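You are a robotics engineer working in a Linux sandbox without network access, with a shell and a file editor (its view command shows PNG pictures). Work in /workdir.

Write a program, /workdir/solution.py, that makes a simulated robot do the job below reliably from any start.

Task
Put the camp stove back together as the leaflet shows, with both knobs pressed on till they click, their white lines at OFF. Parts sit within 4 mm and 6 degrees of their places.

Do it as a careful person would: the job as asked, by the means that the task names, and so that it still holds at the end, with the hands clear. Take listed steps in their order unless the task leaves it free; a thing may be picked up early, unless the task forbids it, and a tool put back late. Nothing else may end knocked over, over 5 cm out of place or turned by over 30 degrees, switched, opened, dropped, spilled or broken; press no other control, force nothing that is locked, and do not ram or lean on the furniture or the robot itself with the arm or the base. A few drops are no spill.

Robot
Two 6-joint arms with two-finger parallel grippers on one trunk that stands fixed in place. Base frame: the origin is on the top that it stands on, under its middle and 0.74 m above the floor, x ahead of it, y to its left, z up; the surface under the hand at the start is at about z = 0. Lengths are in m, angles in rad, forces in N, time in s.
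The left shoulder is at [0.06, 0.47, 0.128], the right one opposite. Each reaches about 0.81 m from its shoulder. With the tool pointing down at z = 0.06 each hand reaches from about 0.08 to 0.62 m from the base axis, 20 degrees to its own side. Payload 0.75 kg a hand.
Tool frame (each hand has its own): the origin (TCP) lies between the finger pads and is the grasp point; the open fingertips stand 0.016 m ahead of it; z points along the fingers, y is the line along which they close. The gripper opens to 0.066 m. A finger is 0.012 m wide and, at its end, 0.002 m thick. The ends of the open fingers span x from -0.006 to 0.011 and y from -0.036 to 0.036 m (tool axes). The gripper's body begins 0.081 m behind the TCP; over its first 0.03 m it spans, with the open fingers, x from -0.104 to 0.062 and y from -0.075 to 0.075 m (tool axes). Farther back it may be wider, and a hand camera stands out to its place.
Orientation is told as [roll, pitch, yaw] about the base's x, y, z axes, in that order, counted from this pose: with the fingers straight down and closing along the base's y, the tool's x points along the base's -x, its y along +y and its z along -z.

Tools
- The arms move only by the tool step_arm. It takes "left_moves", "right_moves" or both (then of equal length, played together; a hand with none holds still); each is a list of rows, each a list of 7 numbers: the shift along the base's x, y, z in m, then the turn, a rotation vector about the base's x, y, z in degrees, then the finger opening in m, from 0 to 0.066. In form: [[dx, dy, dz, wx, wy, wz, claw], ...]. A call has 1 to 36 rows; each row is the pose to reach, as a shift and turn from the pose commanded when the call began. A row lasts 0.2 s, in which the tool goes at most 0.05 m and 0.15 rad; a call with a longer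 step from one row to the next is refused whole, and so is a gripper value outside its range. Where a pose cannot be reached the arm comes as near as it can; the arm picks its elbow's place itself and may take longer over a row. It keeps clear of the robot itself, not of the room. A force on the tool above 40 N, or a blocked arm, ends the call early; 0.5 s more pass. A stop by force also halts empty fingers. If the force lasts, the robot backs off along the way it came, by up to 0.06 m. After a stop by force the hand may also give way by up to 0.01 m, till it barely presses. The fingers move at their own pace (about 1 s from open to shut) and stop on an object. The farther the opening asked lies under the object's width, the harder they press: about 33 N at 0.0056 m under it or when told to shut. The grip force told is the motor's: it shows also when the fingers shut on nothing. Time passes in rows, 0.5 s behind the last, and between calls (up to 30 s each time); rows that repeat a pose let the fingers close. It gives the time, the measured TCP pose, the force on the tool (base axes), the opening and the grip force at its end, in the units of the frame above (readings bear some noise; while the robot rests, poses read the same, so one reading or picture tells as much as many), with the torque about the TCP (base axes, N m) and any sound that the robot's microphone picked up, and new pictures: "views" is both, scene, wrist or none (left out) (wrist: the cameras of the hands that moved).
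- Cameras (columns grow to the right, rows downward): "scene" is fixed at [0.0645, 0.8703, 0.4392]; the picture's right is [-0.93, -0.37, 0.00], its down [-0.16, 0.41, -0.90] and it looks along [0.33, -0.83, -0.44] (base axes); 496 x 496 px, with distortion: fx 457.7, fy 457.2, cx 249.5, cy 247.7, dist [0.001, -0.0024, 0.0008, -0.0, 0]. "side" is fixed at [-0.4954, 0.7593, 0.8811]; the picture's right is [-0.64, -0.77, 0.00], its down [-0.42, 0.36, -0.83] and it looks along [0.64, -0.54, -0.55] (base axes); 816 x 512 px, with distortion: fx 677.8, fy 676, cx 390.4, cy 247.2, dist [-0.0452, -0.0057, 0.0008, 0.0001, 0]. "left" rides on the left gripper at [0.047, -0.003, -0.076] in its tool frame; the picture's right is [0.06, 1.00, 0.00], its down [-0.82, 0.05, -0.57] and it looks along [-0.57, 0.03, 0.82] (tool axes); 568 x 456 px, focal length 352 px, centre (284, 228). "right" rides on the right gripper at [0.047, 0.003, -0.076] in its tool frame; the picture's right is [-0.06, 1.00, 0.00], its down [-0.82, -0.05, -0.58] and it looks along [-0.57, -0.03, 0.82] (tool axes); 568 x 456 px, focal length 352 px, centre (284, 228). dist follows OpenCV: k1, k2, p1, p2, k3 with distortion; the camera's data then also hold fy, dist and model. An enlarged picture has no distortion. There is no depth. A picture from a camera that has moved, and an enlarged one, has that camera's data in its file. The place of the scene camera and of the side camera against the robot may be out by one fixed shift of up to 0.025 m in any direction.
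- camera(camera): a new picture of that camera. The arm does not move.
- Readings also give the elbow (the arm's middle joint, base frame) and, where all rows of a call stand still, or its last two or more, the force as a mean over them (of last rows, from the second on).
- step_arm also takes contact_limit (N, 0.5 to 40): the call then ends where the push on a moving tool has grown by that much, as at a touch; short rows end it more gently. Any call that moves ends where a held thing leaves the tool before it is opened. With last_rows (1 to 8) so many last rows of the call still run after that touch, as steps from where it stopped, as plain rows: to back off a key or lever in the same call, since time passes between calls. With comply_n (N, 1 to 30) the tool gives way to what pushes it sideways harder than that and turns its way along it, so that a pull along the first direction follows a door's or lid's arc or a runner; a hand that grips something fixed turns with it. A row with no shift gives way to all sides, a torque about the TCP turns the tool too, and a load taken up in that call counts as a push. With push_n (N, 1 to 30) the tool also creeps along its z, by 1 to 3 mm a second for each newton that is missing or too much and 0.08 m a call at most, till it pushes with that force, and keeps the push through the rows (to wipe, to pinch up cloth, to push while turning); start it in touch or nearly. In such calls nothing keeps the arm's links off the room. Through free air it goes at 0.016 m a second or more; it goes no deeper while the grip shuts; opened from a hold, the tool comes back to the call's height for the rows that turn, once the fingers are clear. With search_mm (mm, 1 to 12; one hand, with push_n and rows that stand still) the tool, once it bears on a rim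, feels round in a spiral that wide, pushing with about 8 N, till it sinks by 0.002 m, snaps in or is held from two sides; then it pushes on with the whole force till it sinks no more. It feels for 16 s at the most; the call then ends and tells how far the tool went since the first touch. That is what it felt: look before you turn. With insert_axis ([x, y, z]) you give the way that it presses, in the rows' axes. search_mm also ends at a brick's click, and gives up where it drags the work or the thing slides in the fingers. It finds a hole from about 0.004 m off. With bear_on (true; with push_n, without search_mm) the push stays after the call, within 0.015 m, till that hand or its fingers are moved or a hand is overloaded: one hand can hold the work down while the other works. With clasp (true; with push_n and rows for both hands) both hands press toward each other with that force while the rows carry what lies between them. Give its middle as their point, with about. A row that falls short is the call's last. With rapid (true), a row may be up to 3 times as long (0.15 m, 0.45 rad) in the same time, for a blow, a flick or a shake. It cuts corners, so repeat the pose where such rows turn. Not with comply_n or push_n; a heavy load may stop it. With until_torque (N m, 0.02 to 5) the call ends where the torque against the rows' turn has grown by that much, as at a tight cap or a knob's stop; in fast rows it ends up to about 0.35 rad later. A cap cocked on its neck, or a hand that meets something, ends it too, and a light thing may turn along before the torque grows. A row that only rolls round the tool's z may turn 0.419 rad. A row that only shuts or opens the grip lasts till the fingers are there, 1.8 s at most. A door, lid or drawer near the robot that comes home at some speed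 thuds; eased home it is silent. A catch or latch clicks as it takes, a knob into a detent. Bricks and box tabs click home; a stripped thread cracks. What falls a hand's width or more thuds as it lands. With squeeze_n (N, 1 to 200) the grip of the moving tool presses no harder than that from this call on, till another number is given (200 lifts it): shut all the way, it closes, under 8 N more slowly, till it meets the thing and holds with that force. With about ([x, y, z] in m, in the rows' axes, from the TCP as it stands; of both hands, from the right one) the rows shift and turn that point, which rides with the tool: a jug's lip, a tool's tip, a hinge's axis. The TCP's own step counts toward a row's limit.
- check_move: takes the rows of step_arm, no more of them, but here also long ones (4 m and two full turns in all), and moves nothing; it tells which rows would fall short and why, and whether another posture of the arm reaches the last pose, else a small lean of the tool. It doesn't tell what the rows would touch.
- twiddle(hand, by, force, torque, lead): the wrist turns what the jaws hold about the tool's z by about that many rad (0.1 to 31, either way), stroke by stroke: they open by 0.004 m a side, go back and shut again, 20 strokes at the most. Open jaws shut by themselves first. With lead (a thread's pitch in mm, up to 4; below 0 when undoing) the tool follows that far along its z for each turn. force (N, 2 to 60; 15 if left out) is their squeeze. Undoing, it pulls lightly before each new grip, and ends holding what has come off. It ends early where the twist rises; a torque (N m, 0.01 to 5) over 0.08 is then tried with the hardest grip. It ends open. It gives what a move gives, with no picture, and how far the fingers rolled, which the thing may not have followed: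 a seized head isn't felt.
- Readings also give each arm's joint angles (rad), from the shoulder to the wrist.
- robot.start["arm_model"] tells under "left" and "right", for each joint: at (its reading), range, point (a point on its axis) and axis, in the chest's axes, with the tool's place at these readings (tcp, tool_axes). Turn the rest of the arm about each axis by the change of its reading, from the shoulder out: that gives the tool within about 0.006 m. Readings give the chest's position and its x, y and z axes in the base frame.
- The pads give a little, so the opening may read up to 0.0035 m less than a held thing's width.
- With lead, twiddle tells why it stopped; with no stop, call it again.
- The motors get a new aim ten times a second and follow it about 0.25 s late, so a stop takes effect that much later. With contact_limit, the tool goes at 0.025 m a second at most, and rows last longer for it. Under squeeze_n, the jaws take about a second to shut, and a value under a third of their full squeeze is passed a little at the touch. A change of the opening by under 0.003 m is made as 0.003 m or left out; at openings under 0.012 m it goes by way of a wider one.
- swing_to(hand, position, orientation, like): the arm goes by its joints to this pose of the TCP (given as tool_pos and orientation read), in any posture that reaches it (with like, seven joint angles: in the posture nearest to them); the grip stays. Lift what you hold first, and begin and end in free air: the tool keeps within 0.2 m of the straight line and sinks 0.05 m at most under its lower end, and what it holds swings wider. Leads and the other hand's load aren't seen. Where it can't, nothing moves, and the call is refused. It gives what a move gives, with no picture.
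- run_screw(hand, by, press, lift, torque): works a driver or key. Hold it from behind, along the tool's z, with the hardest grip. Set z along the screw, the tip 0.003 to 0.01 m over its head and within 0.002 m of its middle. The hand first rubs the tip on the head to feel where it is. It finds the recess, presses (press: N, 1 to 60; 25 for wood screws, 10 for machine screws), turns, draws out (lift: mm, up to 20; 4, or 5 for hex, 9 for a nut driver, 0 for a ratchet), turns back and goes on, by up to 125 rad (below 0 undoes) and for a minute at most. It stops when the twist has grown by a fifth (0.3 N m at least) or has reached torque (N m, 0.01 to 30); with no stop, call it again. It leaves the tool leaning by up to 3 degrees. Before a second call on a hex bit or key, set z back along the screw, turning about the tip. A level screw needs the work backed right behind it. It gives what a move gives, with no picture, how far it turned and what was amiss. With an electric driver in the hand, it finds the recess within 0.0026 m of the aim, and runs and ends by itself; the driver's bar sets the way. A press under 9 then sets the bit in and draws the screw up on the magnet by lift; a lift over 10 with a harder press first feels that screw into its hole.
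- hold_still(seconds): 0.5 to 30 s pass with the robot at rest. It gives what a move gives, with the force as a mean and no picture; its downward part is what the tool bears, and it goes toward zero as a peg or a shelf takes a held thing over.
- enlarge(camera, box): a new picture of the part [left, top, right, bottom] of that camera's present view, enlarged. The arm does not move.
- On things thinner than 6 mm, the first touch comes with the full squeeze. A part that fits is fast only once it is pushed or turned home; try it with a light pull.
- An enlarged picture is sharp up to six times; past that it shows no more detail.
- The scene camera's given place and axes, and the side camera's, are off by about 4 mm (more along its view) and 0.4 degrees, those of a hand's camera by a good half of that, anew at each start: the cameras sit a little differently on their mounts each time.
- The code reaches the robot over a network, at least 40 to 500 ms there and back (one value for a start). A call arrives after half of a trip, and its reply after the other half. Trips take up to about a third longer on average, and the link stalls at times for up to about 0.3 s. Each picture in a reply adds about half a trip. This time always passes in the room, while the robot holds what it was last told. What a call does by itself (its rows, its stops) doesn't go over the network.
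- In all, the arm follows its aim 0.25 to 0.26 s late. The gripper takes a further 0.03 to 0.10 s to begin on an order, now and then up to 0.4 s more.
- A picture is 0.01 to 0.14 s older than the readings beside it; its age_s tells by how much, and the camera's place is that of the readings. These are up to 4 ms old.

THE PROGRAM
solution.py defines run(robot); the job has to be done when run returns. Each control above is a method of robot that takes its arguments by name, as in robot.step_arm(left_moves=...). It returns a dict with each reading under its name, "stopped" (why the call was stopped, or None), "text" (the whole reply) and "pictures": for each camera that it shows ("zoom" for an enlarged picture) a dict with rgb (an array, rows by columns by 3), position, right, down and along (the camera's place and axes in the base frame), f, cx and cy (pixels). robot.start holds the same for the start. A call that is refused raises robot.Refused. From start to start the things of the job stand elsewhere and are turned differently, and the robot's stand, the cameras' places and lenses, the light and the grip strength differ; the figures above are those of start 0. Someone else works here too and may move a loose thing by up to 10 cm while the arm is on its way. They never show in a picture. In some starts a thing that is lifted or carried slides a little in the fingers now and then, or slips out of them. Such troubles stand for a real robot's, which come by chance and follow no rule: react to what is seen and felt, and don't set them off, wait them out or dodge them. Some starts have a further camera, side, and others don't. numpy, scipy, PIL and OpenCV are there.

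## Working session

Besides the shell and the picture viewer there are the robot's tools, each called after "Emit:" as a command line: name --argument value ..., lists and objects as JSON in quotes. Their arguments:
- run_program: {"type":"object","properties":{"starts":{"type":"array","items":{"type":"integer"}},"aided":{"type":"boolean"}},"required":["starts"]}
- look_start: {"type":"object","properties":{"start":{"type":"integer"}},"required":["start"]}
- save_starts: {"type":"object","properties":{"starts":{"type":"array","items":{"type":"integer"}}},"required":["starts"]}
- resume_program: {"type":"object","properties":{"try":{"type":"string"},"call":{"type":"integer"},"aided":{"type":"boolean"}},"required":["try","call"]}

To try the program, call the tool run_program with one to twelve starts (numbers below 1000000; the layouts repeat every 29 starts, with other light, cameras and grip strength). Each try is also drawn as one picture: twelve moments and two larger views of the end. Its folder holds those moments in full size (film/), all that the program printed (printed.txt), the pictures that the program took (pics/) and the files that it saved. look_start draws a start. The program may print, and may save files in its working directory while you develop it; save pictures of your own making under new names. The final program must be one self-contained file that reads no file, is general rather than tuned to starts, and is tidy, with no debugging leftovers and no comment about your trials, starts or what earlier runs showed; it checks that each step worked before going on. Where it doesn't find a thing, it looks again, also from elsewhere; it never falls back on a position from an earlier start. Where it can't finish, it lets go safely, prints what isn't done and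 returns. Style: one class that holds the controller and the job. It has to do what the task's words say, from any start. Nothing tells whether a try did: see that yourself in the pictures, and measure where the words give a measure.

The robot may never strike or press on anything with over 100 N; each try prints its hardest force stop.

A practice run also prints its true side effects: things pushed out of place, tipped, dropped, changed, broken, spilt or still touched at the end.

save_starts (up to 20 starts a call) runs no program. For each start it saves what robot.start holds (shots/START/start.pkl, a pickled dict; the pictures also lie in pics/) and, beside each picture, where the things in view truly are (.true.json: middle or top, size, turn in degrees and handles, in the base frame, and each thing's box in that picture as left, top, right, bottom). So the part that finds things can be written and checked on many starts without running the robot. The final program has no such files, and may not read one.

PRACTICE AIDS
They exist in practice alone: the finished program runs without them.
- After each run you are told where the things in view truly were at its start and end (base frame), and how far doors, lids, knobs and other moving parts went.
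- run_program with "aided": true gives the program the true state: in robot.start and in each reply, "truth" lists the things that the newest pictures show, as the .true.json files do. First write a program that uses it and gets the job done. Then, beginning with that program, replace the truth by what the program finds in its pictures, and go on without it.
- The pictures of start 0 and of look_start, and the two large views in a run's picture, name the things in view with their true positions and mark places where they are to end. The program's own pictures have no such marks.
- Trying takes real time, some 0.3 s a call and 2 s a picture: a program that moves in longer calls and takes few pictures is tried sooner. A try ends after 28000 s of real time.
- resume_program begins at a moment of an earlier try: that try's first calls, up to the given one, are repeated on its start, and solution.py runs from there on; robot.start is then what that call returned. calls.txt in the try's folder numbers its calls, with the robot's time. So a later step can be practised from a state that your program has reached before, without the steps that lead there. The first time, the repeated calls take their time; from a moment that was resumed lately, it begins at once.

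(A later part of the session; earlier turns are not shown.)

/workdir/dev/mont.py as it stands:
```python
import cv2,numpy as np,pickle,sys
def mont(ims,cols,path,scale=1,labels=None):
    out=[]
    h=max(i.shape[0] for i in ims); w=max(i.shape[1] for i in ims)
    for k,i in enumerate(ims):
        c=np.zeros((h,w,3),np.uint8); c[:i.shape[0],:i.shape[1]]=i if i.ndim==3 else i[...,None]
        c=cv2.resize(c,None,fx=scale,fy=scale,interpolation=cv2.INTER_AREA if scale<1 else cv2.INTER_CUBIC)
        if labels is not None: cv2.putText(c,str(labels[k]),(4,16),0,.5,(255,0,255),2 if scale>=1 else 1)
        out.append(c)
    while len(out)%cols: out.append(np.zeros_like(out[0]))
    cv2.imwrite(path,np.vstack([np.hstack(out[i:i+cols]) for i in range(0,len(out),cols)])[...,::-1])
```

Emit:
run_program --starts '[2,28,32,37,39,43,45,46]'

```text
start 2: the program ran to its end; ended at 543 s after 465 calls; force stops 0; side effects: none; picture: runs/020_start2/film.png
truly, at the start (base frame, m): steel drip ring middle [0.314, 0.281, 0.017], turned -90.0 degrees; grey burner base middle [0.159, 0.355, 0.01], turned 100.0 degrees; brass flame ring middle [0.284, 0.39, 0.017], turned 25.0 degrees; black burner disc middle [0.386, 0.423, 0.017], turned 171.0 degrees; black pan support middle [0.484, 0.286, 0.042], turned -90.0 degrees; green wind shield middle [0.596, 0.326, 0.056], turned 0.0 degrees; steel drip ring middle [0.314, -0.359, 0.017], turned -90.0 degrees; grey burner base middle [0.121, -0.284, 0.01], turned 85.0 degrees; brass flame ring middle [0.349, -0.494, 0.019], turned -90.0 degrees; black burner disc middle [0.59, -0.542, 0.008], turned 94.0 degrees; black pan support middle [0.484, -0.364, 0.042], turned -90.0 degrees; green wind shield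 middle [0.596, -0.404, 0.056], turned 0.0 degrees; red gas knob middle [0.509, 0.416, 0.021], turned -90.0 degrees; red gas knob middle [0.501, -0.512, 0.021], turned -180.0 degrees; green camp stove middle [0.374, -0.039, 0.048], turned -90.0 degrees; left stove parts board middle [0.424, 0.326, 0.017], turned -90.0 degrees
truly, at the end (base frame, m): steel drip ring middle [0.401, 0.059, 0.069], turned -95.0 degrees; grey burner base middle [0.402, 0.059, 0.08], turned 105.0 degrees; brass flame ring middle [0.402, 0.059, 0.092], turned -3.0 degrees; black burner disc middle [0.401, 0.059, 0.102], turned 131.0 degrees; black pan support middle [0.402, 0.059, 0.094], turned -180.0 degrees; green wind shield middle [0.394, 0.155, 0.108], turned 90.0 degrees; steel drip ring middle [0.402, -0.136, 0.069], turned -56.0 degrees; grey burner base middle [0.402, -0.138, 0.08], turned 62.0 degrees; brass flame ring middle [0.401, -0.138, 0.092], turned -44.0 degrees; black burner disc middle [0.401, -0.138, 0.102], turned 84.0 degrees; black pan support middle [0.401, -0.138, 0.094], turned -90.0 degrees; green wind shield middle [0.393, -0.233, 0.108], turned -90.0 degrees; red gas knob middle [0.279, 0.059, 0.073], turned -90.0 degrees; red gas knob middle [0.279, -0.137, 0.073], turned -90.0 degrees; right stove parts board middle [0.424, -0.404, 0.017], turned -90.0 degrees; left stove parts board middle [0.424, 0.326, 0.017], turned -90.0 degrees
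The stove is assembled.

start 28: the program ran to its end; ended at 656 s after 489 calls; force stops 5, the hardest at 59 N; side effects: none; picture: runs/020_start28/film.png
truly, at the start (base frame, m): steel drip ring middle [0.235, 0.35, 0.017], turned -49.0 degrees; grey burner base middle [0.215, 0.484, 0.018], turned -167.0 degrees; brass flame ring middle [0.325, 0.481, 0.019], turned -95.0 degrees; black burner disc middle [0.404, 0.474, 0.018], turned -95.0 degrees; black pan support middle [0.448, 0.34, 0.042], turned -95.0 degrees; green wind shield middle [0.563, 0.37, 0.056], turned -5.0 degrees; steel drip ring middle [0.264, -0.309, 0.017], turned -90.0 degrees; grey burner base middle [0.219, -0.444, 0.018], turned -90.0 degrees; brass flame ring middle [0.299, -0.444, 0.019], turned -90.0 degrees; black burner disc middle [0.533, -0.492, 0.008], turned -80.0 degrees; black pan support middle [0.434, -0.314, 0.042], turned -90.0 degrees; green wind shield middle [0.546, -0.354, 0.056], turned 0.0 degrees; red gas knob middle [0.515, 0.446, 0.021], turned 116.0 degrees; red gas knob middle [0.468, -0.49, 0.018], turned 96.0 degrees; green camp stove middle [0.324, 0.011, 0.048], turned -90.0 degrees; stove leaflet middle [0.583, 0.013, 0.133], turned -92.0 degrees
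truly, at the end (base frame, m): steel drip ring middle [0.351, 0.109, 0.069], turned -56.0 degrees; grey burner base middle [0.353, 0.11, 0.08], turned 140.0 degrees; brass flame ring middle [0.352, 0.11, 0.092], turned -155.0 degrees; black burner disc middle [0.352, 0.109, 0.102], turned -85.0 degrees; black pan support middle [0.352, 0.11, 0.094], turned -180.0 degrees; green wind shield middle [0.344, 0.206, 0.108], turned 90.0 degrees; steel drip ring middle [0.351, -0.088, 0.069], turned -78.0 degrees; grey burner base middle [0.352, -0.087, 0.08], turned -53.0 degrees; brass flame ring middle [0.352, -0.086, 0.092], turned -58.0 degrees; black burner disc middle [0.351, -0.086, 0.102], turned -72.0 degrees; black pan support middle [0.351, -0.088, 0.094], turned 0.0 degrees; green wind shield middle [0.344, -0.182, 0.108], turned -90.0 degrees; red gas knob middle [0.229, 0.109, 0.073], turned -90.0 degrees; red gas knob middle [0.229, -0.087, 0.073], turned -90.0 degrees; right stove parts board middle [0.375, -0.354, 0.017], turned -90.0 degrees; left stove parts board middle [0.392, 0.385, 0.017], turned -95.0 degrees
The stove is assembled.

start 32: the program ran to its end; ended at 583 s after 495 calls; force stops 0; side effects: none; picture: runs/020_start32/film.png
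truly, at the start (base frame, m): steel drip ring middle [0.26, 0.319, 0.017], turned 166.0 degrees; grey burner base middle [0.251, 0.446, 0.018], turned -47.0 degrees; brass flame ring middle [0.324, 0.475, 0.019], turned -83.0 degrees; black burner disc middle [0.403, 0.485, 0.018], turned -83.0 degrees; black pan support middle [0.475, 0.363, 0.042], turned -83.0 degrees; green wind shield middle [0.58, 0.418, 0.056], turned 7.0 degrees; steel drip ring middle [0.336, -0.315, 0.017], turned -87.0 degrees; grey burner base middle [0.176, -0.238, 0.01], turned 20.0 degrees; brass flame ring middle [0.331, -0.462, 0.017], turned 49.0 degrees; black burner disc middle [0.458, -0.444, 0.018], turned -87.0 degrees; black pan support middle [0.506, -0.312, 0.042], turned -87.0 degrees; green wind shield middle [0.62, -0.346, 0.056], turned 3.0 degrees; red gas knob middle [0.474, 0.476, 0.021], turned 171.0 degrees; red gas knob middle [0.558, -0.454, 0.021], turned 118.0 degrees; green camp stove middle [0.374, 0.011, 0.048], turned -90.0 degrees; stove leaflet middle [0.632, 0.017, 0.133], turned -88.0 degrees
truly, at the end (base frame, m): steel drip ring middle [0.403, 0.108, 0.069], turned 162.0 degrees; grey burner base middle [0.402, 0.11, 0.08], turned -68.0 degrees; brass flame ring middle [0.401, 0.109, 0.092], turned -135.0 degrees; black burner disc middle [0.4, 0.11, 0.102], turned -81.0 degrees; black pan support middle [0.403, 0.108, 0.094], turned -180.0 degrees; green wind shield middle [0.393, 0.205, 0.108], turned 90.0 degrees; steel drip ring middle [0.402, -0.088, 0.069], turned -67.0 degrees; grey burner base middle [0.402, -0.087, 0.08], turned 2.0 degrees; brass flame ring middle [0.402, -0.088, 0.092], turned 97.0 degrees; black burner disc middle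 [0.402, -0.087, 0.102], turned -95.0 degrees; black pan support middle [0.402, -0.086, 0.094], turned 0.0 degrees; green wind shield middle [0.394, -0.184, 0.108], turned -90.0 degrees; red gas knob middle [0.279, 0.109, 0.073], turned -90.0 degrees; red gas knob middle [0.279, -0.087, 0.073], turned -89.0 degrees; left stove parts board middle [0.41, 0.395, 0.017], turned -83.0 degrees; right stove parts board middle [0.448, -0.354, 0.017], turned -87.0 degrees
The stove is assembled.

start 37: the program ran to its end; ended at 635 s after 531 calls; force stops 0; side effects: none; picture: runs/020_start37/film.png
truly, at the start (base frame, m): steel drip ring middle [0.287, 0.349, 0.017], turned -113.0 degrees; grey burner base middle [0.226, 0.492, 0.018], turned -54.0 degrees; brass flame ring middle [0.337, 0.474, 0.019], turned -86.0 degrees; black burner disc middle [0.417, 0.48, 0.018], turned -86.0 degrees; black pan support middle [0.482, 0.354, 0.042], turned -86.0 degrees; green wind shield middle [0.59, 0.403, 0.056], turned 4.0 degrees; steel drip ring middle [0.314, -0.309, 0.017], turned -90.0 degrees; grey burner base middle [0.171, -0.262, 0.01], turned 61.0 degrees; brass flame ring middle [0.239, -0.483, 0.014], turned 165.0 degrees; black burner disc middle [0.429, -0.444, 0.018], turned -90.0 degrees; black pan support middle [0.484, -0.314, 0.042], turned -90.0 degrees; green wind shield middle [0.596, -0.354, 0.056], turned 0.0 degrees; red gas knob middle [0.497, 0.486, 0.021], turned -86.0 degrees; red gas knob middle [0.549, -0.467, 0.021], turned -40.0 degrees; green camp stove middle [0.374, 0.011, 0.048], turned -90.0 degrees; left stove parts board middle [0.419, 0.39, 0.017], turned -86.0 degrees
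truly, at the end (base frame, m): steel drip ring middle [0.401, 0.109, 0.069], turned -152.0 degrees; grey burner base middle [0.402, 0.109, 0.08], turned -114.0 degrees; brass flame ring middle [0.402, 0.109, 0.092], turned -127.0 degrees; black burner disc middle [0.402, 0.108, 0.102], turned -127.0 degrees; black pan support middle [0.401, 0.11, 0.094], turned -180.0 degrees; green wind shield middle [0.59, 0.403, 0.056], turned 4.0 degrees; steel drip ring middle [0.402, -0.088, 0.069], turned -75.0 degrees; grey burner base middle [0.402, -0.087, 0.08], turned 76.0 degrees; brass flame ring middle [0.402, -0.088, 0.092], turned -101.0 degrees; black burner disc middle [0.401, -0.088, 0.102], turned -91.0 degrees; black pan support middle [0.403, -0.087, 0.094], turned 0.0 degrees; green wind shield middle [0.596, -0.354, 0.056], turned 0.0 degrees; red gas knob middle [0.279, 0.109, 0.073], turned -91.0 degrees; red gas knob middle [0.279, -0.087, 0.073], turned -90.0 degrees; left stove parts board middle [0.419, 0.39, 0.017], turned -86.0 degrees; right stove parts board middle [0.424, -0.354, 0.017], turned -90.0 degrees
Stopped: left wind shield: it is not where it was
Not done: left wind shield, right wind shield

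start 39: the program ran to its end; ended at 680 s after 484 calls; force stops 0; side effects: none; picture: runs/020_start39/film.png
truly, at the start (base frame, m): steel drip ring middle [0.314, 0.281, 0.017], turned -90.0 degrees; grey burner base middle [0.184, 0.332, 0.01], turned 171.0 degrees; brass flame ring middle [0.349, 0.416, 0.019], turned -90.0 degrees; black burner disc middle [0.429, 0.416, 0.018], turned -90.0 degrees; black pan support middle [0.484, 0.286, 0.042], turned -90.0 degrees; green wind shield middle [0.596, 0.326, 0.056], turned 0.0 degrees; steel drip ring middle [0.314, -0.359, 0.017], turned -90.0 degrees; grey burner base middle [0.215, -0.465, 0.014], turned 114.0 degrees; brass flame ring middle [0.349, -0.494, 0.019], turned -90.0 degrees; black burner disc middle [0.429, -0.494, 0.018], turned -90.0 degrees; black pan support middle [0.497, -0.363, 0.042], turned 170.0 degrees; green wind shield middle [0.596, -0.404, 0.056], turned 0.0 degrees; red gas knob middle [0.552, 0.426, 0.021], turned -61.0 degrees; red gas knob middle [0.55, -0.527, 0.021], turned -81.0 degrees; green camp stove middle [0.374, -0.039, 0.048], turned -90.0 degrees; left stove parts board middle [0.424, 0.326, 0.017], turned -90.0 degrees
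truly, at the end (base frame, m): steel drip ring middle [0.401, 0.06, 0.069], turned -110.0 degrees; brass flame ring middle [0.402, 0.059, 0.092], turned -121.0 degrees; black burner disc middle [0.402, 0.059, 0.102], turned -85.0 degrees; black pan support middle [0.401, 0.06, 0.094], turned -180.0 degrees; green wind shield middle [0.393, 0.155, 0.108], turned 90.0 degrees; steel drip ring middle [0.403, -0.136, 0.069], turned -80.0 degrees; grey burner base middle [0.401, -0.137, 0.08], turned 118.0 degrees; brass flame ring middle [0.401, -0.137, 0.092], turned -42.0 degrees; black burner disc middle [0.401, -0.136, 0.102], turned -33.0 degrees; black pan support middle [0.402, -0.138, 0.094], turned 180.0 degrees; green wind shield middle [0.394, -0.233, 0.108], turned -90.0 degrees; red gas knob middle [0.279, 0.059, 0.073], turned -89.0 degrees; red gas knob middle [0.279, -0.137, 0.073], turned -89.0 degrees; right stove parts board middle [0.424, -0.404, 0.017], turned -90.0 degrees; left stove parts board middle [0.424, 0.326, 0.017], turned -90.0 degrees; green camp stove middle [0.374, -0.039, 0.048], turned -90.0 degrees
The stove is assembled.

start 43: the program ran to its end; ended at 523 s after 460 calls; force stops 0; side effects: none; picture: runs/020_start43/film.png
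truly, at the start (base frame, m): steel drip ring middle [0.267, 0.339, 0.017], turned -111.0 degrees; grey burner base middle [0.255, 0.467, 0.018], turned -86.0 degrees; brass flame ring middle [0.335, 0.473, 0.019], turned -86.0 degrees; black burner disc middle [0.415, 0.478, 0.018], turned -86.0 degrees; black pan support middle [0.479, 0.352, 0.042], turned -86.0 degrees; green wind shield middle [0.588, 0.4, 0.056], turned 4.0 degrees; steel drip ring middle [0.319, -0.314, 0.017], turned -90.0 degrees; grey burner base middle [0.215, -0.264, 0.01], turned -175.0 degrees; brass flame ring middle [0.354, -0.449, 0.019], turned -90.0 degrees; black burner disc middle [0.467, -0.473, 0.016], turned -95.0 degrees; black pan support middle [0.489, -0.319, 0.042], turned -90.0 degrees; green wind shield middle [0.601, -0.36, 0.056], turned 0.0 degrees; red gas knob middle [0.483, 0.469, 0.021], turned -29.0 degrees; red gas knob middle [0.543, -0.462, 0.021], turned 121.0 degrees; green camp stove middle [0.374, 0.011, 0.048], turned -90.0 degrees; left stove parts board middle [0.416, 0.388, 0.017], turned -86.0 degrees
truly, at the end (base frame, m): steel drip ring middle [0.401, 0.109, 0.069], turned -138.0 degrees; grey burner base middle [0.402, 0.109, 0.08], turned -134.0 degrees; black burner disc middle [0.402, 0.107, 0.102], turned -81.0 degrees; black pan support middle [0.401, 0.11, 0.094], turned -90.0 degrees; green wind shield middle [0.393, 0.205, 0.108], turned 90.0 degrees; steel drip ring middle [0.401, -0.087, 0.069], turned -58.0 degrees; grey burner base middle [0.402, -0.087, 0.08], turned -175.0 degrees; brass flame ring middle [0.403, -0.088, 0.092], turned -48.0 degrees; black burner disc middle [0.402, -0.089, 0.102], turned -84.0 degrees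; black pan support middle [0.401, -0.087, 0.094], turned 0.0 degrees; green wind shield middle [0.393, -0.182, 0.108], turned -90.0 degrees; red gas knob middle [0.279, 0.109, 0.073], turned -90.0 degrees; red gas knob middle [0.279, -0.087, 0.073], turned -90.0 degrees; right stove parts board middle [0.427, -0.358, 0.017], turned -91.0 degrees; left stove parts board middle [0.416, 0.388, 0.017], turned -86.0 degrees; green camp stove middle [0.374, 0.011, 0.048], turned -90.0 degrees
The stove is assembled.

start 45: the program ran to its end; ended at 683 s after 497 calls; force stops 0; side effects: none; picture: runs/020_start45/film.png
truly, at the start (base frame, m): steel drip ring middle [0.311, 0.285, 0.017], turned 164.0 degrees; grey burner base middle [0.251, 0.433, 0.018], turned 154.0 degrees; brass flame ring middle [0.336, 0.42, 0.019], turned -74.0 degrees; black burner disc middle [0.429, 0.426, 0.018], turned -85.0 degrees; black pan support middle [0.495, 0.302, 0.042], turned -85.0 degrees; green wind shield middle [0.603, 0.351, 0.056], turned 5.0 degrees; steel drip ring middle [0.327, -0.358, 0.017], turned -93.0 degrees; grey burner base middle [0.275, -0.49, 0.018], turned -93.0 degrees; brass flame ring middle [0.354, -0.494, 0.019], turned -93.0 degrees; black burner disc middle [0.429, -0.545, 0.012], turned 75.0 degrees; black pan support middle [0.497, -0.373, 0.042], turned -93.0 degrees; green wind shield middle [0.606, -0.419, 0.056], turned -3.0 degrees; red gas knob middle [0.509, 0.433, 0.021], turned -85.0 degrees; red gas knob middle [0.534, -0.537, 0.021], turned -171.0 degrees; green camp stove middle [0.374, -0.039, 0.048], turned -90.0 degrees; stove leaflet middle [0.628, -0.04, 0.133], turned -88.0 degrees
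truly, at the end (base frame, m): steel drip ring middle [0.401, 0.059, 0.069], turned 146.0 degrees; grey burner base middle [0.403, 0.059, 0.08], turned 121.0 degrees; brass flame ring middle [0.402, 0.06, 0.092], turned -109.0 degrees; black burner disc middle [0.402, 0.059, 0.102], turned -79.0 degrees; black pan support middle [0.403, 0.06, 0.094], turned -180.0 degrees; green wind shield middle [0.394, 0.155, 0.108], turned 90.0 degrees; steel drip ring middle [0.402, -0.138, 0.069], turned -68.0 degrees; grey burner base middle [0.402, -0.137, 0.08], turned -58.0 degrees; brass flame ring middle [0.403, -0.137, 0.092], turned -40.0 degrees; black burner disc middle [0.402, -0.137, 0.102], turned -6.0 degrees; black pan support middle [0.401, -0.138, 0.094], turned -90.0 degrees; green wind shield middle [0.395, -0.232, 0.108], turned -90.0 degrees; red gas knob middle [0.279, 0.059, 0.073], turned -91.0 degrees; red gas knob middle [0.279, -0.137, 0.073], turned -88.0 degrees; left stove parts board middle [0.432, 0.337, 0.017], turned -85.0 degrees; right stove parts board middle [0.435, -0.409, 0.017], turned -93.0 degrees
The stove is assembled.

start 46: the program ran to its end; ended at 639 s after 489 calls; force stops 0; side effects: none; picture: runs/020_start46/film.png
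truly, at the start (base frame, m): steel drip ring middle [0.271, 0.282, 0.017], turned -90.0 degrees; grey burner base middle [0.145, 0.345, 0.01], turned -130.0 degrees; brass flame ring middle [0.263, 0.396, 0.017], turned 77.0 degrees; black burner disc middle [0.387, 0.416, 0.018], turned -90.0 degrees; black pan support middle [0.441, 0.286, 0.042], turned -90.0 degrees; green wind shield middle [0.553, 0.325, 0.056], turned 0.0 degrees; steel drip ring middle [0.264, -0.366, 0.017], turned -88.0 degrees; grey burner base middle [0.238, -0.47, 0.018], turned 97.0 degrees; brass flame ring middle [0.304, -0.499, 0.019], turned -88.0 degrees; black burner disc middle [0.44, -0.518, 0.016], turned 33.0 degrees; black pan support middle [0.434, -0.364, 0.042], turned -88.0 degrees; green wind shield middle [0.547, -0.4, 0.056], turned 2.0 degrees; red gas knob middle [0.453, 0.397, 0.021], turned -17.0 degrees; red gas knob middle [0.54, -0.533, 0.018], turned -134.0 degrees; green camp stove middle [0.324, -0.039, 0.048], turned -90.0 degrees; stove leaflet middle [0.583, -0.04, 0.133], turned -88.0 degrees
truly, at the end (base frame, m): steel drip ring middle [0.351, 0.059, 0.069], turned -102.0 degrees; grey burner base middle [0.351, 0.059, 0.08], turned -175.0 degrees; brass flame ring middle [0.351, 0.06, 0.092], turned 41.0 degrees; black burner disc middle [0.352, 0.06, 0.102], turned -86.0 degrees; black pan support middle [0.351, 0.06, 0.094], turned -90.0 degrees; green wind shield middle [0.345, 0.154, 0.108], turned 90.0 degrees; steel drip ring middle [0.351, -0.138, 0.069], turned -66.0 degrees; grey burner base middle [0.352, -0.137, 0.08], turned 152.0 degrees; brass flame ring middle [0.352, -0.138, 0.092], turned -31.0 degrees; black burner disc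 middle [0.352, -0.138, 0.102], turned 137.0 degrees; black pan support middle [0.352, -0.138, 0.094], turned 0.0 degrees; green wind shield middle [0.344, -0.233, 0.108], turned -90.0 degrees; red gas knob middle [0.229, 0.059, 0.073], turned -91.0 degrees; red gas knob middle [0.229, -0.137, 0.073], turned -89.0 degrees; left stove parts board middle [0.382, 0.326, 0.017], turned -90.0 degrees; right stove parts board middle [0.375, -0.407, 0.017], turned -88.0 degrees
The stove is assembled.
```

```bash
cd /workdir; for s in 2 28 32 37 39 43 45 46; do echo "== $s"; grep -E "SETBACK|FAILED|False|no: n|failed|   #" runs/020_start$s/trace.txt | cut -c1-260 | head -50; done
```

```text
== 2
#16 t24 sight_stove left no: n 15/33
#193 t224 search left burner disc False
#193 refit SETBACK it is not where it was
#193 pick SETBACK it is not where it was
   #356 step_arm stopped in row 8 (left hand): it sank and bears again, or is held from two sides; the commanded pose is now the measured one {'the left tool went since the first touch': [0.0006, 0.0003, -0.001], 'heard': 'snap', 'stopped in row 8 (left hand)'
   #380 step_arm stopped in row 8 (right hand): it sank and bears again, or is held from two sides; the commanded pose is now the measured one {'the right tool went since the first touch': [0.001, 0.0, -0.0011], 'heard': 'snap', 'stopped in row 8 (right hand)'
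== 28
#69 t85 sight_stove right no: n 50/104
   #326 step_arm stopped in row 8 (left hand): it sank and bears again, or is held from two sides; the commanded pose is now the measured one {'the left tool went since the first touch': [-0.0013, 0.0036, -0.0123], 'heard': 'snap', 'stopped in row 8 (left hand
   #353 step_arm stopped in row 8 (right hand): it sank and bears again, or is held from two sides; the commanded pose is now the measured one {'the right tool went since the first touch': [0.0008, 0.0008, -0.0071], 'stopped in row 8 (right hand)': 'it sank an
   #354 step_arm stopped in row 8 (right hand): the force on the tool passed its limit at 45 N (the readings are from after the stop); the commanded pose is now the measured one {'the right tool went since the first touch': [0.0007, 0.001, -0.0079], 'stopped i
#354 t454 insert FAILED
#356 t456 measure_held False m0.40 w33.8 rot[-12.2  -7.2 118.1] pos[ -0.4  -0.1 -21.6] off rot[ 7.3 -2.6 -1.1] pos[ 4.   8.1 59.1]
   #365 step_arm stopped in row 8 (right hand): it sank and bears again, or is held from two sides; the commanded pose is now the measured one {'the right tool went since the first touch': [-0.0002, -0.0009, -0.007], 'stopped in row 8 (right hand)': 'it sank a
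   #366 step_arm stopped in row 8 (right hand): the force on the tool passed its limit at 45 N (the readings are from after the stop); the commanded pose is now the measured one {'the right tool went since the first touch': [-0.0009, -0.0007, -0.0005], 'stoppe
#366 t488 insert FAILED
   #370 step_arm None {'right hand out of reach, approached as far as the arm can': "row 1 (row 1: the arm would meet the robot's body; short by 0.007 m and 0.052 rad)"}
#370 approach SETBACK right hand out of reach, approached as far as the arm can
#370 insert SETBACK right hand out of reach, approached as far as the arm can
#370 place SETBACK right hand out of reach, approached as far as the arm can
   #371 step_arm stopped in row 34 (right hand): the force on the tool passed its limit at 54 N (the readings are from after the stop); the commanded pose is now the measured one {'stopped in row 34 (right hand)': 'the force on the tool passed its limit at 54 
#371 put_back SETBACK stopped in row 34 (right hand): the force on the tool passed its limit at 54 N (the readings are from after the stop); the commanded pose is now the measured one
   #372 step_arm stopped in row 9 (right hand): the force on the tool passed its limit at 56 N (the readings are from after the stop); the commanded pose is now the measured one {'stopped in row 9 (right hand)': 'the force on the tool passed its limit at 56 N 
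#372 put_back SETBACK stopped in row 9 (right hand): the force on the tool passed its limit at 56 N (the readings are from after the stop); the commanded pose is now the measured one
   #373 step_arm stopped in row 9 (right hand): the force on the tool passed its limit at 59 N (the readings are from after the stop); the commanded pose is now the measured one {'stopped in row 9 (right hand)': 'the force on the tool passed its limit at 59 N 
#373 put_back SETBACK stopped in row 9 (right hand): the force on the tool passed its limit at 59 N (the readings are from after the stop); the commanded pose is now the measured one
#375 t512 search right knob False
#377 t515 search right knob False
   #400 step_arm stopped in row 8 (right hand): it sank and bears again, or is held from two sides; the commanded pose is now the measured one {'the right tool went since the first touch': [0.0005, -0.0004, -0.0098], 'heard': 'snap', 'stopped in row 8 (right h
#445 refit SETBACK it is not where it was
#445 pick SETBACK it is not where it was
== 32
#16 t23 sight_stove left no: n 45/65
#16 t23 sight_stove right no: n 23/42
#73 t91 search left burner base False
#73 refit SETBACK it is not where it was
#73 pick SETBACK it is not where it was
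   #341 step_arm stopped in row 8 (left hand): it sank and bears again, or is held from two sides; the commanded pose is now the measured one {'the left tool went since the first touch': [0.0008, -0.0003, -0.001], 'heard': 'snap', 'stopped in row 8 (left hand)
   #364 step_arm stopped in row 8 (right hand): it sank and bears again, or is held from two sides; the commanded pose is now the measured one {'the right tool went since the first touch': [-0.0004, -0.0007, -0.0015], 'heard': 'snap', 'stopped in row 8 (right 
#368 t433 sight_stove right no: n 28/46
#413 plan SETBACK there is no room to take it
#413 pick SETBACK there is no room to take it
#421 plan SETBACK there is no room to take it
#421 pick SETBACK there is no room to take it
#429 plan SETBACK there is no room to take it
#429 pick SETBACK there is no room to take it
#437 plan SETBACK there is no room to take it
#437 pick SETBACK there is no room to take it
#445 plan SETBACK there is no room to take it
#445 pick SETBACK there is no room to take it
#453 plan SETBACK there is no room to take it
#453 pick SETBACK there is no room to take it
== 37
#16 t24 search left wind shield False
#16 t24 sight_stove right no: n 14/31
#37 t50 sight_stove left no: n 57/93
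#37 t50 measure_held False m0.27 w3.8 rot[1.4 1.  0.4] pos[ -0.3 -55.9 -21.8] off rot[ 0.4 -1.4 -0.3] pos[0.2 0.4 1.9]
#73 refit SETBACK it is not where it was
#73 pick SETBACK it is not where it was
#281 t329 insert FAILED
   #361 step_arm stopped in row 8 (left hand): it sank and bears again, or is held from two sides; the commanded pose is now the measured one {'the left tool went since the first touch': [0.0, -0.0002, -0.0008], 'heard': 'snap', 'stopped in row 8 (left hand)':
   #390 step_arm stopped in row 8 (right hand): it sank and bears again, or is held from two sides; the commanded pose is now the measured one {'the right tool went since the first touch': [0.0006, -0.0004, -0.0012], 'heard': 'snap', 'stopped in row 8 (right h
#397 t464 search left wind shield False
#399 t466 search left wind shield False
#401 t470 search left wind shield False
#403 t472 search left wind shield False
#405 t475 search left wind shield False
#409 t481 search left wind shield False
#409 refit SETBACK it is not where it was
#409 pick SETBACK it is not where it was
#415 t488 search left wind shield False
#419 t494 search left wind shield False
#419 refit SETBACK it is not where it was
#419 pick SETBACK it is not where it was
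#425 t501 search left wind shield False
#429 t507 search left wind shield False
#429 refit SETBACK it is not where it was
#429 pick SETBACK it is not where it was
#435 t514 search left wind shield False
#439 t520 search left wind shield False
#439 refit SETBACK it is not where it was
#439 pick SETBACK it is not where it was
#445 t527 search left wind shield False
#449 t532 search left wind shield False
#449 refit SETBACK it is not where it was
#449 pick SETBACK it is not where it was
#455 t539 search left wind shield False
#459 t545 search left wind shield False
#459 refit SETBACK it is not where it was
#459 pick SETBACK it is not where it was
#465 t552 search left wind shield False
#469 t558 search left wind shield False
#469 refit SETBACK it is not where it was
#469 pick SETBACK it is not where it was
#475 t565 search left wind shield False
#479 t571 search left wind shield False
#479 refit SETBACK it is not where it was
#479 pick SETBACK it is not where it was
#485 t578 search left wind shield False
#489 t583 search left wind shield False
#489 refit SETBACK it is not where it was
#489 pick SETBACK it is not where it was
#495 t590 search left wind shield False
== 39
#18 refit SETBACK it is not where it was
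#18 pick SETBACK it is not where it was
#73 t106 insert FAILED
#259 refit SETBACK it is not where it was
#259 pick SETBACK it is not where it was
   #347 step_arm stopped in row 8 (left hand): it sank and bears again, or is held from two sides; the commanded pose is now the measured one {'the left tool went since the first touch': [0.0005, -0.0004, -0.0019], 'heard': 'snap', 'stopped in row 8 (left hand
   #373 step_arm stopped in row 8 (right hand): it sank and bears again, or is held from two sides; the commanded pose is now the measured one {'the right tool went since the first touch': [0.0011, -0.0005, -0.0085], 'heard': 'snap', 'stopped in row 8 (right h
   #435 step_arm stopped in row 4 (right hand): the held thing left the tool; the commanded pose is now the measured one {'stopped in row 4 (right hand)': 'the held thing left the tool; the commanded pose is now the measured one'}
#435 pick SETBACK it slipped out of the fingers
#441 t622 search right wind shield False
== 43
#16 t23 sight_stove right no: n 14/31
#18 refit SETBACK it is not where it was
#18 pick SETBACK it is not where it was
   #331 step_arm stopped in row 8 (left hand): it sank and bears again, or is held from two sides; the commanded pose is now the measured one {'the left tool went since the first touch': [0.0004, 0.0004, -0.0009], 'heard': 'snap', 'stopped in row 8 (left hand)
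#359 t408 insert FAILED
   #375 step_arm stopped in row 8 (right hand): it sank and bears again, or is held from two sides; the commanded pose is now the measured one {'the right tool went since the first touch': [-0.0002, -0.0008, -0.0095], 'heard': 'snap', 'stopped in row 8 (right 
#379 t429 sight_stove right no: n 29/80
== 45
#69 t99 sight_stove right no: n 68/112
#69 t99 insert FAILED
#84 t115 sight_stove right no: n 66/111
#93 refit SETBACK it is not where it was
#93 pick SETBACK it is not where it was
   #350 step_arm stopped in row 8 (left hand): it sank and bears again, or is held from two sides; the commanded pose is now the measured one {'the left tool went since the first touch': [-0.0003, 0.0022, -0.0117], 'heard': 'snap', 'stopped in row 8 (left hand
   #378 step_arm stopped in row 8 (right hand): it sank and bears again, or is held from two sides; the commanded pose is now the measured one {'the right tool went since the first touch': [0.0013, 0.0001, -0.0122], 'heard': 'snap', 'stopped in row 8 (right ha
== 46
   #26 step_arm stopped in row 3 (left hand): the held thing left the tool; the commanded pose is now the measured one {'stopped in row 3 (left hand)': 'the held thing left the tool; the commanded pose is now the measured one'}
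#26 pick SETBACK it slipped out of the fingers
#52 t73 measure_held False m0.28 w2.9 rot[-0.9  0.8  0.5] pos[ -5.4 -56.8 -24. ] off rot[ 0.1 -0.4 -0.2] pos[-0.4 -0.2  0.6]
   #130 step_arm stopped in row 1 (right hand): the held thing left the tool; the commanded pose is now the measured one {'stopped in row 1 (right hand)': 'the held thing left the tool; the commanded pose is now the measured one'}
#130 place SETBACK it slipped out of the fingers
   #349 step_arm stopped in row 8 (left hand): it sank and bears again, or is held from two sides; the commanded pose is now the measured one {'the left tool went since the first touch': [0.0006, 0.0003, -0.0011], 'heard': 'snap', 'stopped in row 8 (left hand)
#356 t459 search right knob False
#356 refit SETBACK it is not where it was
#356 pick SETBACK it is not where it was
   #383 step_arm stopped in row 8 (right hand): it sank and bears again, or is held from two sides; the commanded pose is now the measured one {'the right tool went since the first touch': [-0.0002, -0.0017, -0.0109], 'heard': 'snap', 'stopped in row 8 (right 
#387 t505 sight_stove right no: n 14/31
   #397 step_arm None {'heard': 'pop'}
#406 t528 sight_stove right no: n 23/44
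   #411 step_arm stopped in row 8 (right hand): it sank and bears again, or is held from two sides; the commanded pose is now the measured one {'the right tool went since the first touch': [-0.0002, -0.0022, -0.0108], 'heard': 'snap', 'stopped in row 8 (right 
```

```bash
cd /workdir && grep -n "" runs/020_start37/trace.txt | sed -n '1,20p' | cut -c1-200; sed -n '/#390/,/#430/p' runs/020_start37/trace.txt | cut -c1-200; cat dev/pics.py dev/fits.py dev/off.py
```

```text
1:#6 t10 calibrate [(3, array([384. ,  10.3,   5.5])), (3, array([384.9,   3.9, -11.2]))]
2:#16 t24 search left drip ring [290.6 348.3   9. ] tilt 2 head 3
3:#16 t24 search left burner base [229.6 490.7  11.4] tilt 1 head -6
4:#16 t24 search left flame ring [340.3 473.3  13.1] tilt 1 head -12
5:#16 t24 search left burner disc [420.9 479.4   8.9] tilt 2 head 6
6:#16 t24 search left pan support [485.7 354.    6.6] tilt 0 head 5
7:#16 t24 search left knob [500.3 485.4   8.6] tilt 0 head 5
8:#16 t24 search left wind shield False
9:#16 t24 sight_stove right no: n 14/31
10:#16 t24 search right drip ring [ 312.3 -313.2    7.7] tilt 2 head 0
11:#16 t24 search right burner base [ 168.2 -266.4    0.2] tilt 3 head -2
12:#16 t24 search right flame ring [ 238.2 -484.8    5.6] tilt 18 head 4
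13:#16 t24 search right burner disc [ 426.9 -447.1    7.7] tilt 3 head 2
14:#16 t24 search right pan support [ 481.1 -316.3    5.6] tilt 0 head 0
15:#16 t24 search right knob [ 548.  -469.3    5.7] tilt 4 head 48
16:#16 t24 search right wind shield [ 590.8 -357.7   11.7] tilt 2 head 89
17:#16 t24 plan left drip ring w4 lean -0 pick -12 place -45
18:#18 t30 refit m0.47 [290.1 348.    9.2] tilt 1 head 3
19:#18 t30 plan left drip ring w4 lean -0 pick -12 place -45
20:#20 t32 refit m0.56 [290.  347.9   9.3] tilt 1 head 11
   #390 step_arm stopped in row 8 (right hand): it sank and bears again, or is held from two sides; the commanded pose is now the measured one {'the right tool went since the first touch': [0.0006, -0
#394 placed rot[-0.2  3.4  0.2] pos[ 1.1 -0.4 -2.2] 0.73
#394 t458 install DONE right knob
#397 t464 search left wind shield False
#399 t466 search left wind shield False
#401 t470 search left wind shield False
#403 t472 search left wind shield False
#405 t475 search left wind shield False
#407 t478 search left wind shield [397.3 219.   53.2] tilt 6 head 0
#409 t481 search left wind shield False
#409 refit SETBACK it is not where it was
#409 pick SETBACK it is not where it was
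#415 t488 search left wind shield False
#417 t491 search left wind shield [394.9 219.7  48.1] tilt 6 head 0
#419 t494 search left wind shield False
#419 refit SETBACK it is not where it was
#419 pick SETBACK it is not where it was
#425 t501 search left wind shield False
#427 t504 search left wind shield [393.1 221.   47.5] tilt 7 head 0
#429 t507 search left wind shield False
#429 refit SETBACK it is not where it was
#429 pick SETBACK it is not where it was
#435 t514 search left wind shield False
#437 t516 search left wind shield [391.4 220.5  47.8] tilt 6 head 0
#439 t520 search left wind shield False
#439 refit SETBACK it is not where it was
#439 pick SETBACK it is not where it was
#445 t527 search left wind shield False
#447 t529 search left wind shield [389.7 221.3  46.3] tilt 7 head 0
#449 t532 search left wind shield False
#449 refit SETBACK it is not where it was
#449 pick SETBACK it is not where it was
#455 t539 search left wind shield False
#457 t542 search left wind shield [386.9 221.7  45.8] tilt 8 head 0
#459 t545 search left wind shield False
#459 refit SETBACK it is not where it was
#459 pick SETBACK it is not where it was
#465 t552 search left wind shield False
#467 t555 search left wind shield [386.4 221.1  46.1] tilt 7 head 0
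#469 t558 search left wind shield False
#469 refit SETBACK it is not where it was
#469 pick SETBACK it is not where it was
#475 t565 search left wind shield False
#477 t568 search left wind shield [386.1 220.4  45.7] tilt 7 head 0
#479 t571 search left wind shield False
#479 refit SETBACK it is not where it was
#479 pick SETBACK it is not where it was
#485 t578 search left wind shield False
#487 t580 search left wind shield [386.4 220.3  45.2] tilt 7 head 0
#489 t583 search left wind shield False
#489 refit SETBACK it is not where it was
#489 pick SETBACK it is not where it was
#495 t590 search left wind shield False
#497 t593 search left wind shield [385.6 220.6  45.5] tilt 7 head 0
#499 t596 search left wind shield False
#499 refit SETBACK it is not where it was
#499 pick SETBACK it is not where it was
#505 t603 search left wind shield False
#507 t606 search left wind shield [385.5 220.5  44.7] tilt 7 head 0
#509 t609 search left wind shield False
#509 refit SETBACK it is not where it was
#509 pick SETBACK it is not where it was
#515 t616 search left wind shield False
#517 t618 search left wind shield [386.6 220.6  46.7] tilt 7 head 0
#519 t622 search left wind shield False
#519 refit SETBACK it is not where it was
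#519 pick SETBACK it is not where it was
#523 install SETBACK left wind shield: it is not where it was
PRINT Stopped: left wind shield: it is not where it was
PRINT Not done: left wind shield, right wind shield
import sys,pickle,cv2,numpy as np
sys.path.insert(0,'/workdir/dev')
from mont import mont
run,A,B=sys.argv[1],int(sys.argv[2]),int(sys.argv[3]); scale=float(sys.argv[4]) if len(sys.argv)>4 else .8
L=pickle.load(open(f'/workdir/runs/{run}/log.pkl','rb')); ims=[];lab=[]
for i in range(A,min(B+1,len(L))):
    for c,p in L[i][2].get('pictures',{}).items():
        ims.append((255*(cv2.imdecode(p['rgb'],1)/255)**.7).astype(np.uint8)); lab.append(f'{i} {c}')
mont(ims,min(len(ims),int(1750/(568*scale))),'/tmp/a.png',scale,lab)
"""fits.py RUN CALL [CALL...]: overlays of the last fits made on the pictures of those calls"""
exec(open('/workdir/dev/off.py').read())
run=sys.argv[1]; want=[int(a) for a in sys.argv[2:] if a.isdigit()]; scale=float(os.environ.get('SC',1.0)); own='new' not in sys.argv
text=open(f'/workdir/runs/{run}/solution.py').read().split('# ======== development only')[0] if own else src
G={}; exec(compile(text,run,'exec'),G); G['print']=lambda *a,**k:None
R=Replay(load(run)); R.L=R.L[:max(want)+1]; F={}
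fs=G['fit_shape']
def spy(views,shape,*a,**k):
    f=fs(views,shape,*a,**k)
    if R.i in want:
        name='stove' if shape is G['STOVE'] else 'part'
        if (R.i,name) not in F or name=='stove' or G['merit'](f)>G['merit'](F[R.i,name][-1]) or len(a)>2 and a[2]==(3,2): F.setdefault((R.i,name),[]).append(f)
    return f
G['fit_shape']=spy
S=G['StoveAssembly'](R)
try: S.run()
except StopIteration: pass
ims=[];lab=[]
for i in want:
    for c,p in dec(R.L[i][2]).get('pictures',{}).items():
        sm=cv2.GaussianBlur(p['rgb'].astype(np.float32),(0,0),.7); im=(255*(p['rgb']/255)**.75).astype(np.uint8); l=f'{i} {c}'
        for name in ('stove','part'):
            for f in F.get((i,name),[])[::-1]:
                P=[q for q,_,_ in f.edges if np.array_equal(q.smooth,sm)]
                if P: draw(P[0],f,im); l+=' %s %.2f'%(name,G['merit'](f)); break
        ims.append(im); lab.append(l)
mont(ims,min(len(ims),int(1750/(568*scale))),'/tmp/a.png',scale,lab)
print([a.state[PLACE]*1000 for a in S.arms])
pickle.dump((S.arms[0].state,S.arms[1].state),open('/tmp/st.pkl','wb'))
import sys,pickle,time,glob,json,os
sys.path.insert(0,'/workdir/dev')
from mont import mont
from truth import truth
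src=''.join(open(f).read() for f in sorted(glob.glob('/workdir/src/p*.py')))
exec(compile(src,'solution_all','exec'),globals())
open('/tmp/solution_all.py','w').write(src)
import linecache; linecache.cache['solution_all']=(len(src),None,src.splitlines(True),'solution_all')
np.set_printoptions(suppress=True,linewidth=220,precision=2)
def draw(pic,fit,im=None,gamma=.8):
    if im is None: im=(255*(np.clip(pic.smooth,0,255)/255)**gamma).astype(np.uint8)
    for p,w,e in fit.edges:
        if p.smooth is not pic.smooth: continue
        for (u,v),wt,er in zip(project(p,apply(w@fit.T,e.P)).round().astype(int),e.weight,e.error):
            if 0<=u<im.shape[1] and 0<=v<im.shape[0]: im[v,u]=(0,255,0) if wt>.3 and abs(er)<1 else (255,0,255)
    return im
KIND={'steel drip ring':'drip ring','grey burner base':'burner base','brass flame ring':'flame ring','black burner disc':'burner disc','black pan support':'pan support','red gas knob':'knob','green wind shield':'wind shield'}
def survey_data(s):
    L=pickle.load(open(f'/workdir/runs/008_start{s}/log.pkl','rb'))
    S=StoveAssembly(Rec(start=L[0][1])); tr=truth(s%29); st=[t for t in tr if 'camp stove' in t['name']][0]
    out=[]
    for arm in S.arms:
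        S.reply=L[0][1]; S.locate_camera(arm); pics=[]
        for tag,r in L:
            S.reply=r; S.read(arm); pics.append(S.picture(arm))
        ok=S.find_stove(arm,pics[1]); oks=[S.sight_stove(arm,pics[k]) for k in(0,2,5)]
        W=stove_pose(arm.state)@shift(-st['centre'][0]-.002,-st['centre'][1],-.06)
        parts={KIND[t['name']]:Rec(c=apply(W,t['centre']),t=t) for t in tr if t['name'] in KIND and (t['centre'][1]-st['centre'][1])*arm.side>0}
        out.append((S,arm,pics,parts,[ok]+oks))
    return out
STARTS=[2,4,5,6,7,9,13,15,18,22,25,28]
def load(run):
    L=pickle.load(open(f'/workdir/runs/{run}/log.pkl','rb'))
    return L
def dec(r):
    r=dict(r)
    if 'pictures' in r: r['pictures']={c:{**p,'rgb':cv2.imdecode(p['rgb'],1)} for c,p in r['pictures'].items()}
    return r
class Replay:
    class Refused(Exception): pass
    def __init__(s,L): s.L=L; s.i=0; s.start=dec(L[0][2])
    def __getattr__(s,name):
        def call(**k):
            s.i+=1
            if s.i>=len(s.L) or s.L[s.i][0]!=name: raise StopIteration(s.i)
            if 'refused' in s.L[s.i][2]: raise s.Refused(s.L[s.i][2]['refused'])
            return dec(s.L[s.i][2])
        return call
def replay(run,hooks={},own=True):
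    """hooks: method name -> f(S,i,orig,*args)"""
    if own:
        text=open(f'/workdir/runs/{run}/solution.py').read().split('# ======== development only')[0]; G={}; exec(compile(text,run,'exec'),G)
    else: G={}; exec(compile(src,'solution_all','exec'),G)
    G['print']=lambda *a,**k:None
    R=Replay(load(run)); C=G['StoveAssembly']
    for n,h in hooks.items():
        def mk(f,h): return lambda S,*a,**k: h(S,R.i,lambda:f(S,*a,**k),*a,**k)
        setattr(C,n,mk(getattr(C,n),h))
    S=C(R)
    try: S.run()
    except StopIteration as e: print('replay ended at',e)
    return S
```

```bash
cd /workdir && cat src/p3.py
```

```text
# ---------------------------------------------------------------- searching pictures for the parts

GRID, CELLS, RIM = 2 * MM, 340, 56


def circle(radius, height, weight, count=24):
    """Probes (x, y, z, weight) round a circle; a weight of None asks for an edge that runs along it."""
    return [(radius * np.cos(a), radius * np.sin(a), height, (weight or np.exp(-2j * a)) / count)
            for a in np.linspace(0, 2 * np.pi, count, endpoint=False)]


def even(points, weight):
    return [(*p, weight / len(points)) for p in points]


def trait(name, rgb):
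    """How much each pixel of a view from above has a colour; for 'edge', its edge as a vector of twice the angle."""
    r, g, b = np.moveaxis(rgb, 2, 0) + 8
    if name == 'edge':
        dx, dy = (cv2.Sobel(np.log(rgb + 8), cv2.CV_32F, *axis) / 8 for axis in ((1, 0), (0, 1)))
        dx, dy = (dx ** 2 - dy ** 2).mean(2), 2 * (dx * dy).mean(2)
        size = np.hypot(dx, dy) + 0.025 ** 2
        return cv2.GaussianBlur(dx / size, (0, 0), 0.6) + 1j * cv2.GaussianBlur(dy / size, (0, 0), 0.6)
    if name == 'dark':
        return np.clip(2.2 - 2.6 * g / cv2.morphologyEx(g, cv2.MORPH_CLOSE, np.ones((41, 41))), 0, 1)
    if name == 'red':
        return np.clip(r / np.maximum(g, b) - 1.7, 0, 1)
    if name == 'yellow':
        return np.clip(2 * (np.minimum(r, g) / b - 1.35), 0, 1)
    return np.clip(2 * (g / r - 1.45), 0, 1)


def view_from_above(views, name, corner, height):
    """A trait of the pictures, laid out on a level grid; each place is taken from the nearest pictures of it."""
    size = CELLS + 2 * RIM
    cells = np.array([[GRID, 0, corner[0]], [0, GRID, corner[1]], [0, 0, height], [0, 0, 1]])
    v, u = np.mgrid[:size, :size].astype(np.float32)
    total, weights = 0, 1e-9
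    for pic, cam in views:
        H = np.array([[pic.f, 0, pic.centre[0]], [0, pic.f, pic.centre[1]], [0, 0, 1]]) @ inv(cam)[:3] @ cells
        image, seen = (cv2.warpPerspective(source, H, (size, size), flags=cv2.WARP_INVERSE_MAP | cv2.INTER_LINEAR)
                       for source in (pic.smooth, 1 - pic.hidden))
        x, y, z = ((cam[:3, 3] - cells[:3, 2]) / GRID).astype(np.float32)
        weight = cv2.erode(seen, np.ones((3, 3))) * (H[2, 0] * u + H[2, 1] * v + H[2, 2] > 0.03)
        weight = weight * (z ** 2 / ((u - x) ** 2 + (v - y) ** 2 + z ** 2)) ** 6
        total, weights = total + weight * trait(name, image), weights + weight
    return total / weights


def part_guesses(views, part, middle, level, allowed):
    """Upright poses near middle at which a part on that level would look most like what the pictures show."""
    corner = middle - (CELLS / 2 + RIM) * GRID
    places = corner + GRID * (np.mgrid[:CELLS, :CELLS][::-1].transpose(1, 2, 0) + RIM)
    guesses = []
    for name, probes in part.traits.items():
        layers = {z: view_from_above(views, name, corner, level + z * MM) for z in {probe[2] for probe in probes}}
        scores = np.zeros((len(part.headings), CELLS, CELLS), np.float32)
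        for score, angle in zip(scores, part.headings):
            for x, y, z, weight in probes:
                at = (x + 1j * y) * np.exp(1j * angle) * MM / GRID
                u, v = round(at.real) + RIM, round(at.imag) + RIM
                score += (weight * layers[z][v:v + CELLS, u:u + CELLS]).real
        best = scores.max(0) * allowed(places)
        for _ in range(3):
            v, u = np.unravel_index(best.argmax(), best.shape)
            if best[v, u] > 0.15:
                guesses.append(shift(*places[v, u], level) @ spin(z=part.headings[scores[:, v, u].argmax()]))
            best[norm(places - places[v, u], axis=2) < 0.03] = 0
    return guesses


def colours(views, T, points):
    """The colours that the pictures show at points (mm) of a thing at T."""
    found = [np.zeros((0, 3))]
    for pic, cam in views:
        Q = apply(inv(cam) @ T, np.array(points)[:, :3].real * MM)
        u, v = project(pic, Q[unhidden(pic, Q)]).round().astype(int).T
        found.append(pic.smooth[v, u] + 8)
    return np.vstack(found)


def white_line(views, T):
    """The angle about a knob's own axis at which its white line shows."""
    def whiteness(angle):
        r, g, b = colours(views, T @ spin(z=angle), [(x, 0, 25) for x in (5, 8, 11, 14)]).T
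        return (np.minimum(g, b) * (r > 0.95 * g)).sum() / max(len(r), 3)
    return max(np.arange(0, 360, 6) * DEG, key=whiteness)


def grip(point, width, opening, about=0, cost=0):
    """A way to hold a part from above at a point: what the fingers close on there and what they come with (mm).

    The point is mirrored where the hand would else lean over the part's middle."""
    def hold(lean):
        x, y, z = np.multiply(point, MM)
        return (shift(x if lean >= 0 else -x, y, z) @ spin(z=about * DEG) @ DOWN @ spin(y=lean)
                @ shift(*-PAD) @ shift(z=-4 * MM * np.sin(abs(lean))))
    return Rec(hold=hold, width=width * MM, opening=opening * MM, cost=cost)


def kind(name, shape, place, seat, entry, grips, turns, traits, headings=(0,), leans=False, hover=0):
    """A kind of part.

    place is where it belongs on the left half of the stove, seat how high, and entry how far above that it first
    meets something (mm). turns is the number of headings at which it looks the same. traits tells how it is
    recognised; with leans it may lie tilted."""
    points = cloud(shape)
    return Rec(name=name, shape=shape, place=place, seat=seat * MM, entry=entry * MM, hover=max(hover, entry + 30) * MM,
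               grips=grips, turns=np.arange(turns) * 2 * np.pi / turns, traits=traits, headings=np.array(headings) * DEG,
               leans=leans, points=points, height=points[:, 2].max(), bulk=[block(*np.c_[points.min(0), points.max(0)] / MM)])


LENGTHS = (-60, -45, -30, -15, 15, 30, 45, 60)
PARTS = [
    kind('drip ring', DRIP_RING, BURNER, seat=0, entry=10, turns=24,
         grips=[grip((0, s * 57.8, 11), 4.5, 22) for s in SIDES],
         traits={'edge': circle(59.5, 18, None, 48) + circle(17, 2, None)}),
    kind('burner base', BASE, BURNER, seat=10, entry=12, turns=24, leans=True,
         grips=[grip((0, 0, 11), 48, 66)],
         traits={'edge': circle(23.6, 19, None) + circle(18.5, 19, None) + circle(7, 13, None, 12)}),
    kind('flame ring', FLAME_RING, BURNER, seat=23, entry=6, turns=24, leans=True,
         grips=[grip((0, 0, 12), 54, 66)],
         traits={'yellow': circle(20, 17, 1) + circle(36, 17, -1), 'edge': circle(26.6, 17, None) + circle(14, 17, None)}),
    kind('burner disc', DISC, BURNER, seat=34, entry=6, turns=24, leans=True,
         grips=[grip((0, 0, 11), 57, 66)],
         traits={'dark': circle(22, 13, 0.6) + circle(8, 13, 0.4, 8) + circle(36, 13, -1)}),
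    kind('pan support', SUPPORT, BURNER, seat=0, entry=6, turns=4, headings=range(-45, 45, 5),
         grips=[grip((15, 0, 60), 5.8, 28)], hover=62,
         traits={'dark': even([p for a in LENGTHS for b, z in ((-LEG, 54), (0, 63), (LEG, 54)) for p in ((a, b, z), (b, a, z))], 1)
                 + even([p for a in (-33, 33) for b in (-80, -52, -14, 14, 52, 80) for p in ((a, b, 54), (b, a, 54))], -1)}),
    kind('knob', KNOB, SPINDLE, seat=0, entry=12, turns=1, leans=True, hover=60,
         grips=[grip((0, 0, 17), 11.2, 28, a) for a in (0, 180)] + [grip((0, 0, 8), 35.8, 52, a, 1.5) for a in range(0, 360, 30)],
         traits={'red': circle(13, 13, 0.7, 12) + circle(5, 13, 0.3, 6) + circle(30, 13, -1)}),
    kind('wind shield', SHIELD, SLOT, seat=0, entry=35, turns=2, headings=range(0, 180, 6),
         grips=[grip((0, 0, 77), 3, 28)],
         traits={'green': even([(x, 0, z) for x in (-76, -50, -25, 0, 25, 50, 76) for z in (40, 84)], 1)
                 + even([(x, 0, 106) for x in (-70, -35, 0, 35, 70)] + [(x, 0, z) for x in (-95, 95) for z in (40, 84)], -1)}),
]


def merit(fit):
    """From 0 to 1, how well a fitted shape explains the pictures."""
    return min(fit.count / (fit.total + 25), fit.support + 0.1)


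def fit_part(views, part, T):
    """Fits a part that stands at about T, upright or leaning on something."""
    doubt = spread(10, 6) if part.leans else spread((4, 1.5, 4) if part.shape is SHIELD else (1.5, 1.5, 4), 6)
    starts = [T]
    if part.shape is SHIELD:
        starts += [T @ shift(z=z) @ spin(x=s * 4 * DEG) @ shift(z=-z) for s in SIDES for z in (0, part.height)]
    if part.leans:
        top = T @ shift(z=part.height)
        level = shift(*top[:3, 3]) @ spin(z=heading(T))
        starts += [level @ spin(*angle * np.array([np.cos(a), np.sin(a)])) @ shift(z=-part.height)
                   for angle, a in [(0, 0)] + [(20 * DEG, k * np.pi / 3) for k in range(6)]]
    if part.shape is KNOB:
        starts = [T @ spin(z=white_line(views, T)) for T in starts]
    fits = [fit_shape(views, part.shape, T, doubt, (9, 5, 3), step=2.5 * MM) for T in starts]
    best = max(fits, key=lambda fit: merit(fit) - 0.1 * tilt(fit.T) * part.leans)
    return fit_shape(views, part.shape, best.T, doubt, (3, 2))



def fit_face(view, part, T):
    """Fits a flat part in a view of its face, which tells well only how it lies within its own plane."""
    fit = fit_shape([view], part.shape, T, spread((0.3, 5, 0.3), (4, 3, 4)), (16, 10, 5, 3, 2), step=1.0 * MM)
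    moved = gap(T, fit.T)
    fit.T, fit.support = nudge(T, moved * (0, 1, 0, 1, 0, 1)), fit.support * (abs(moved[4]) < 7 * MM)
    return fit
```

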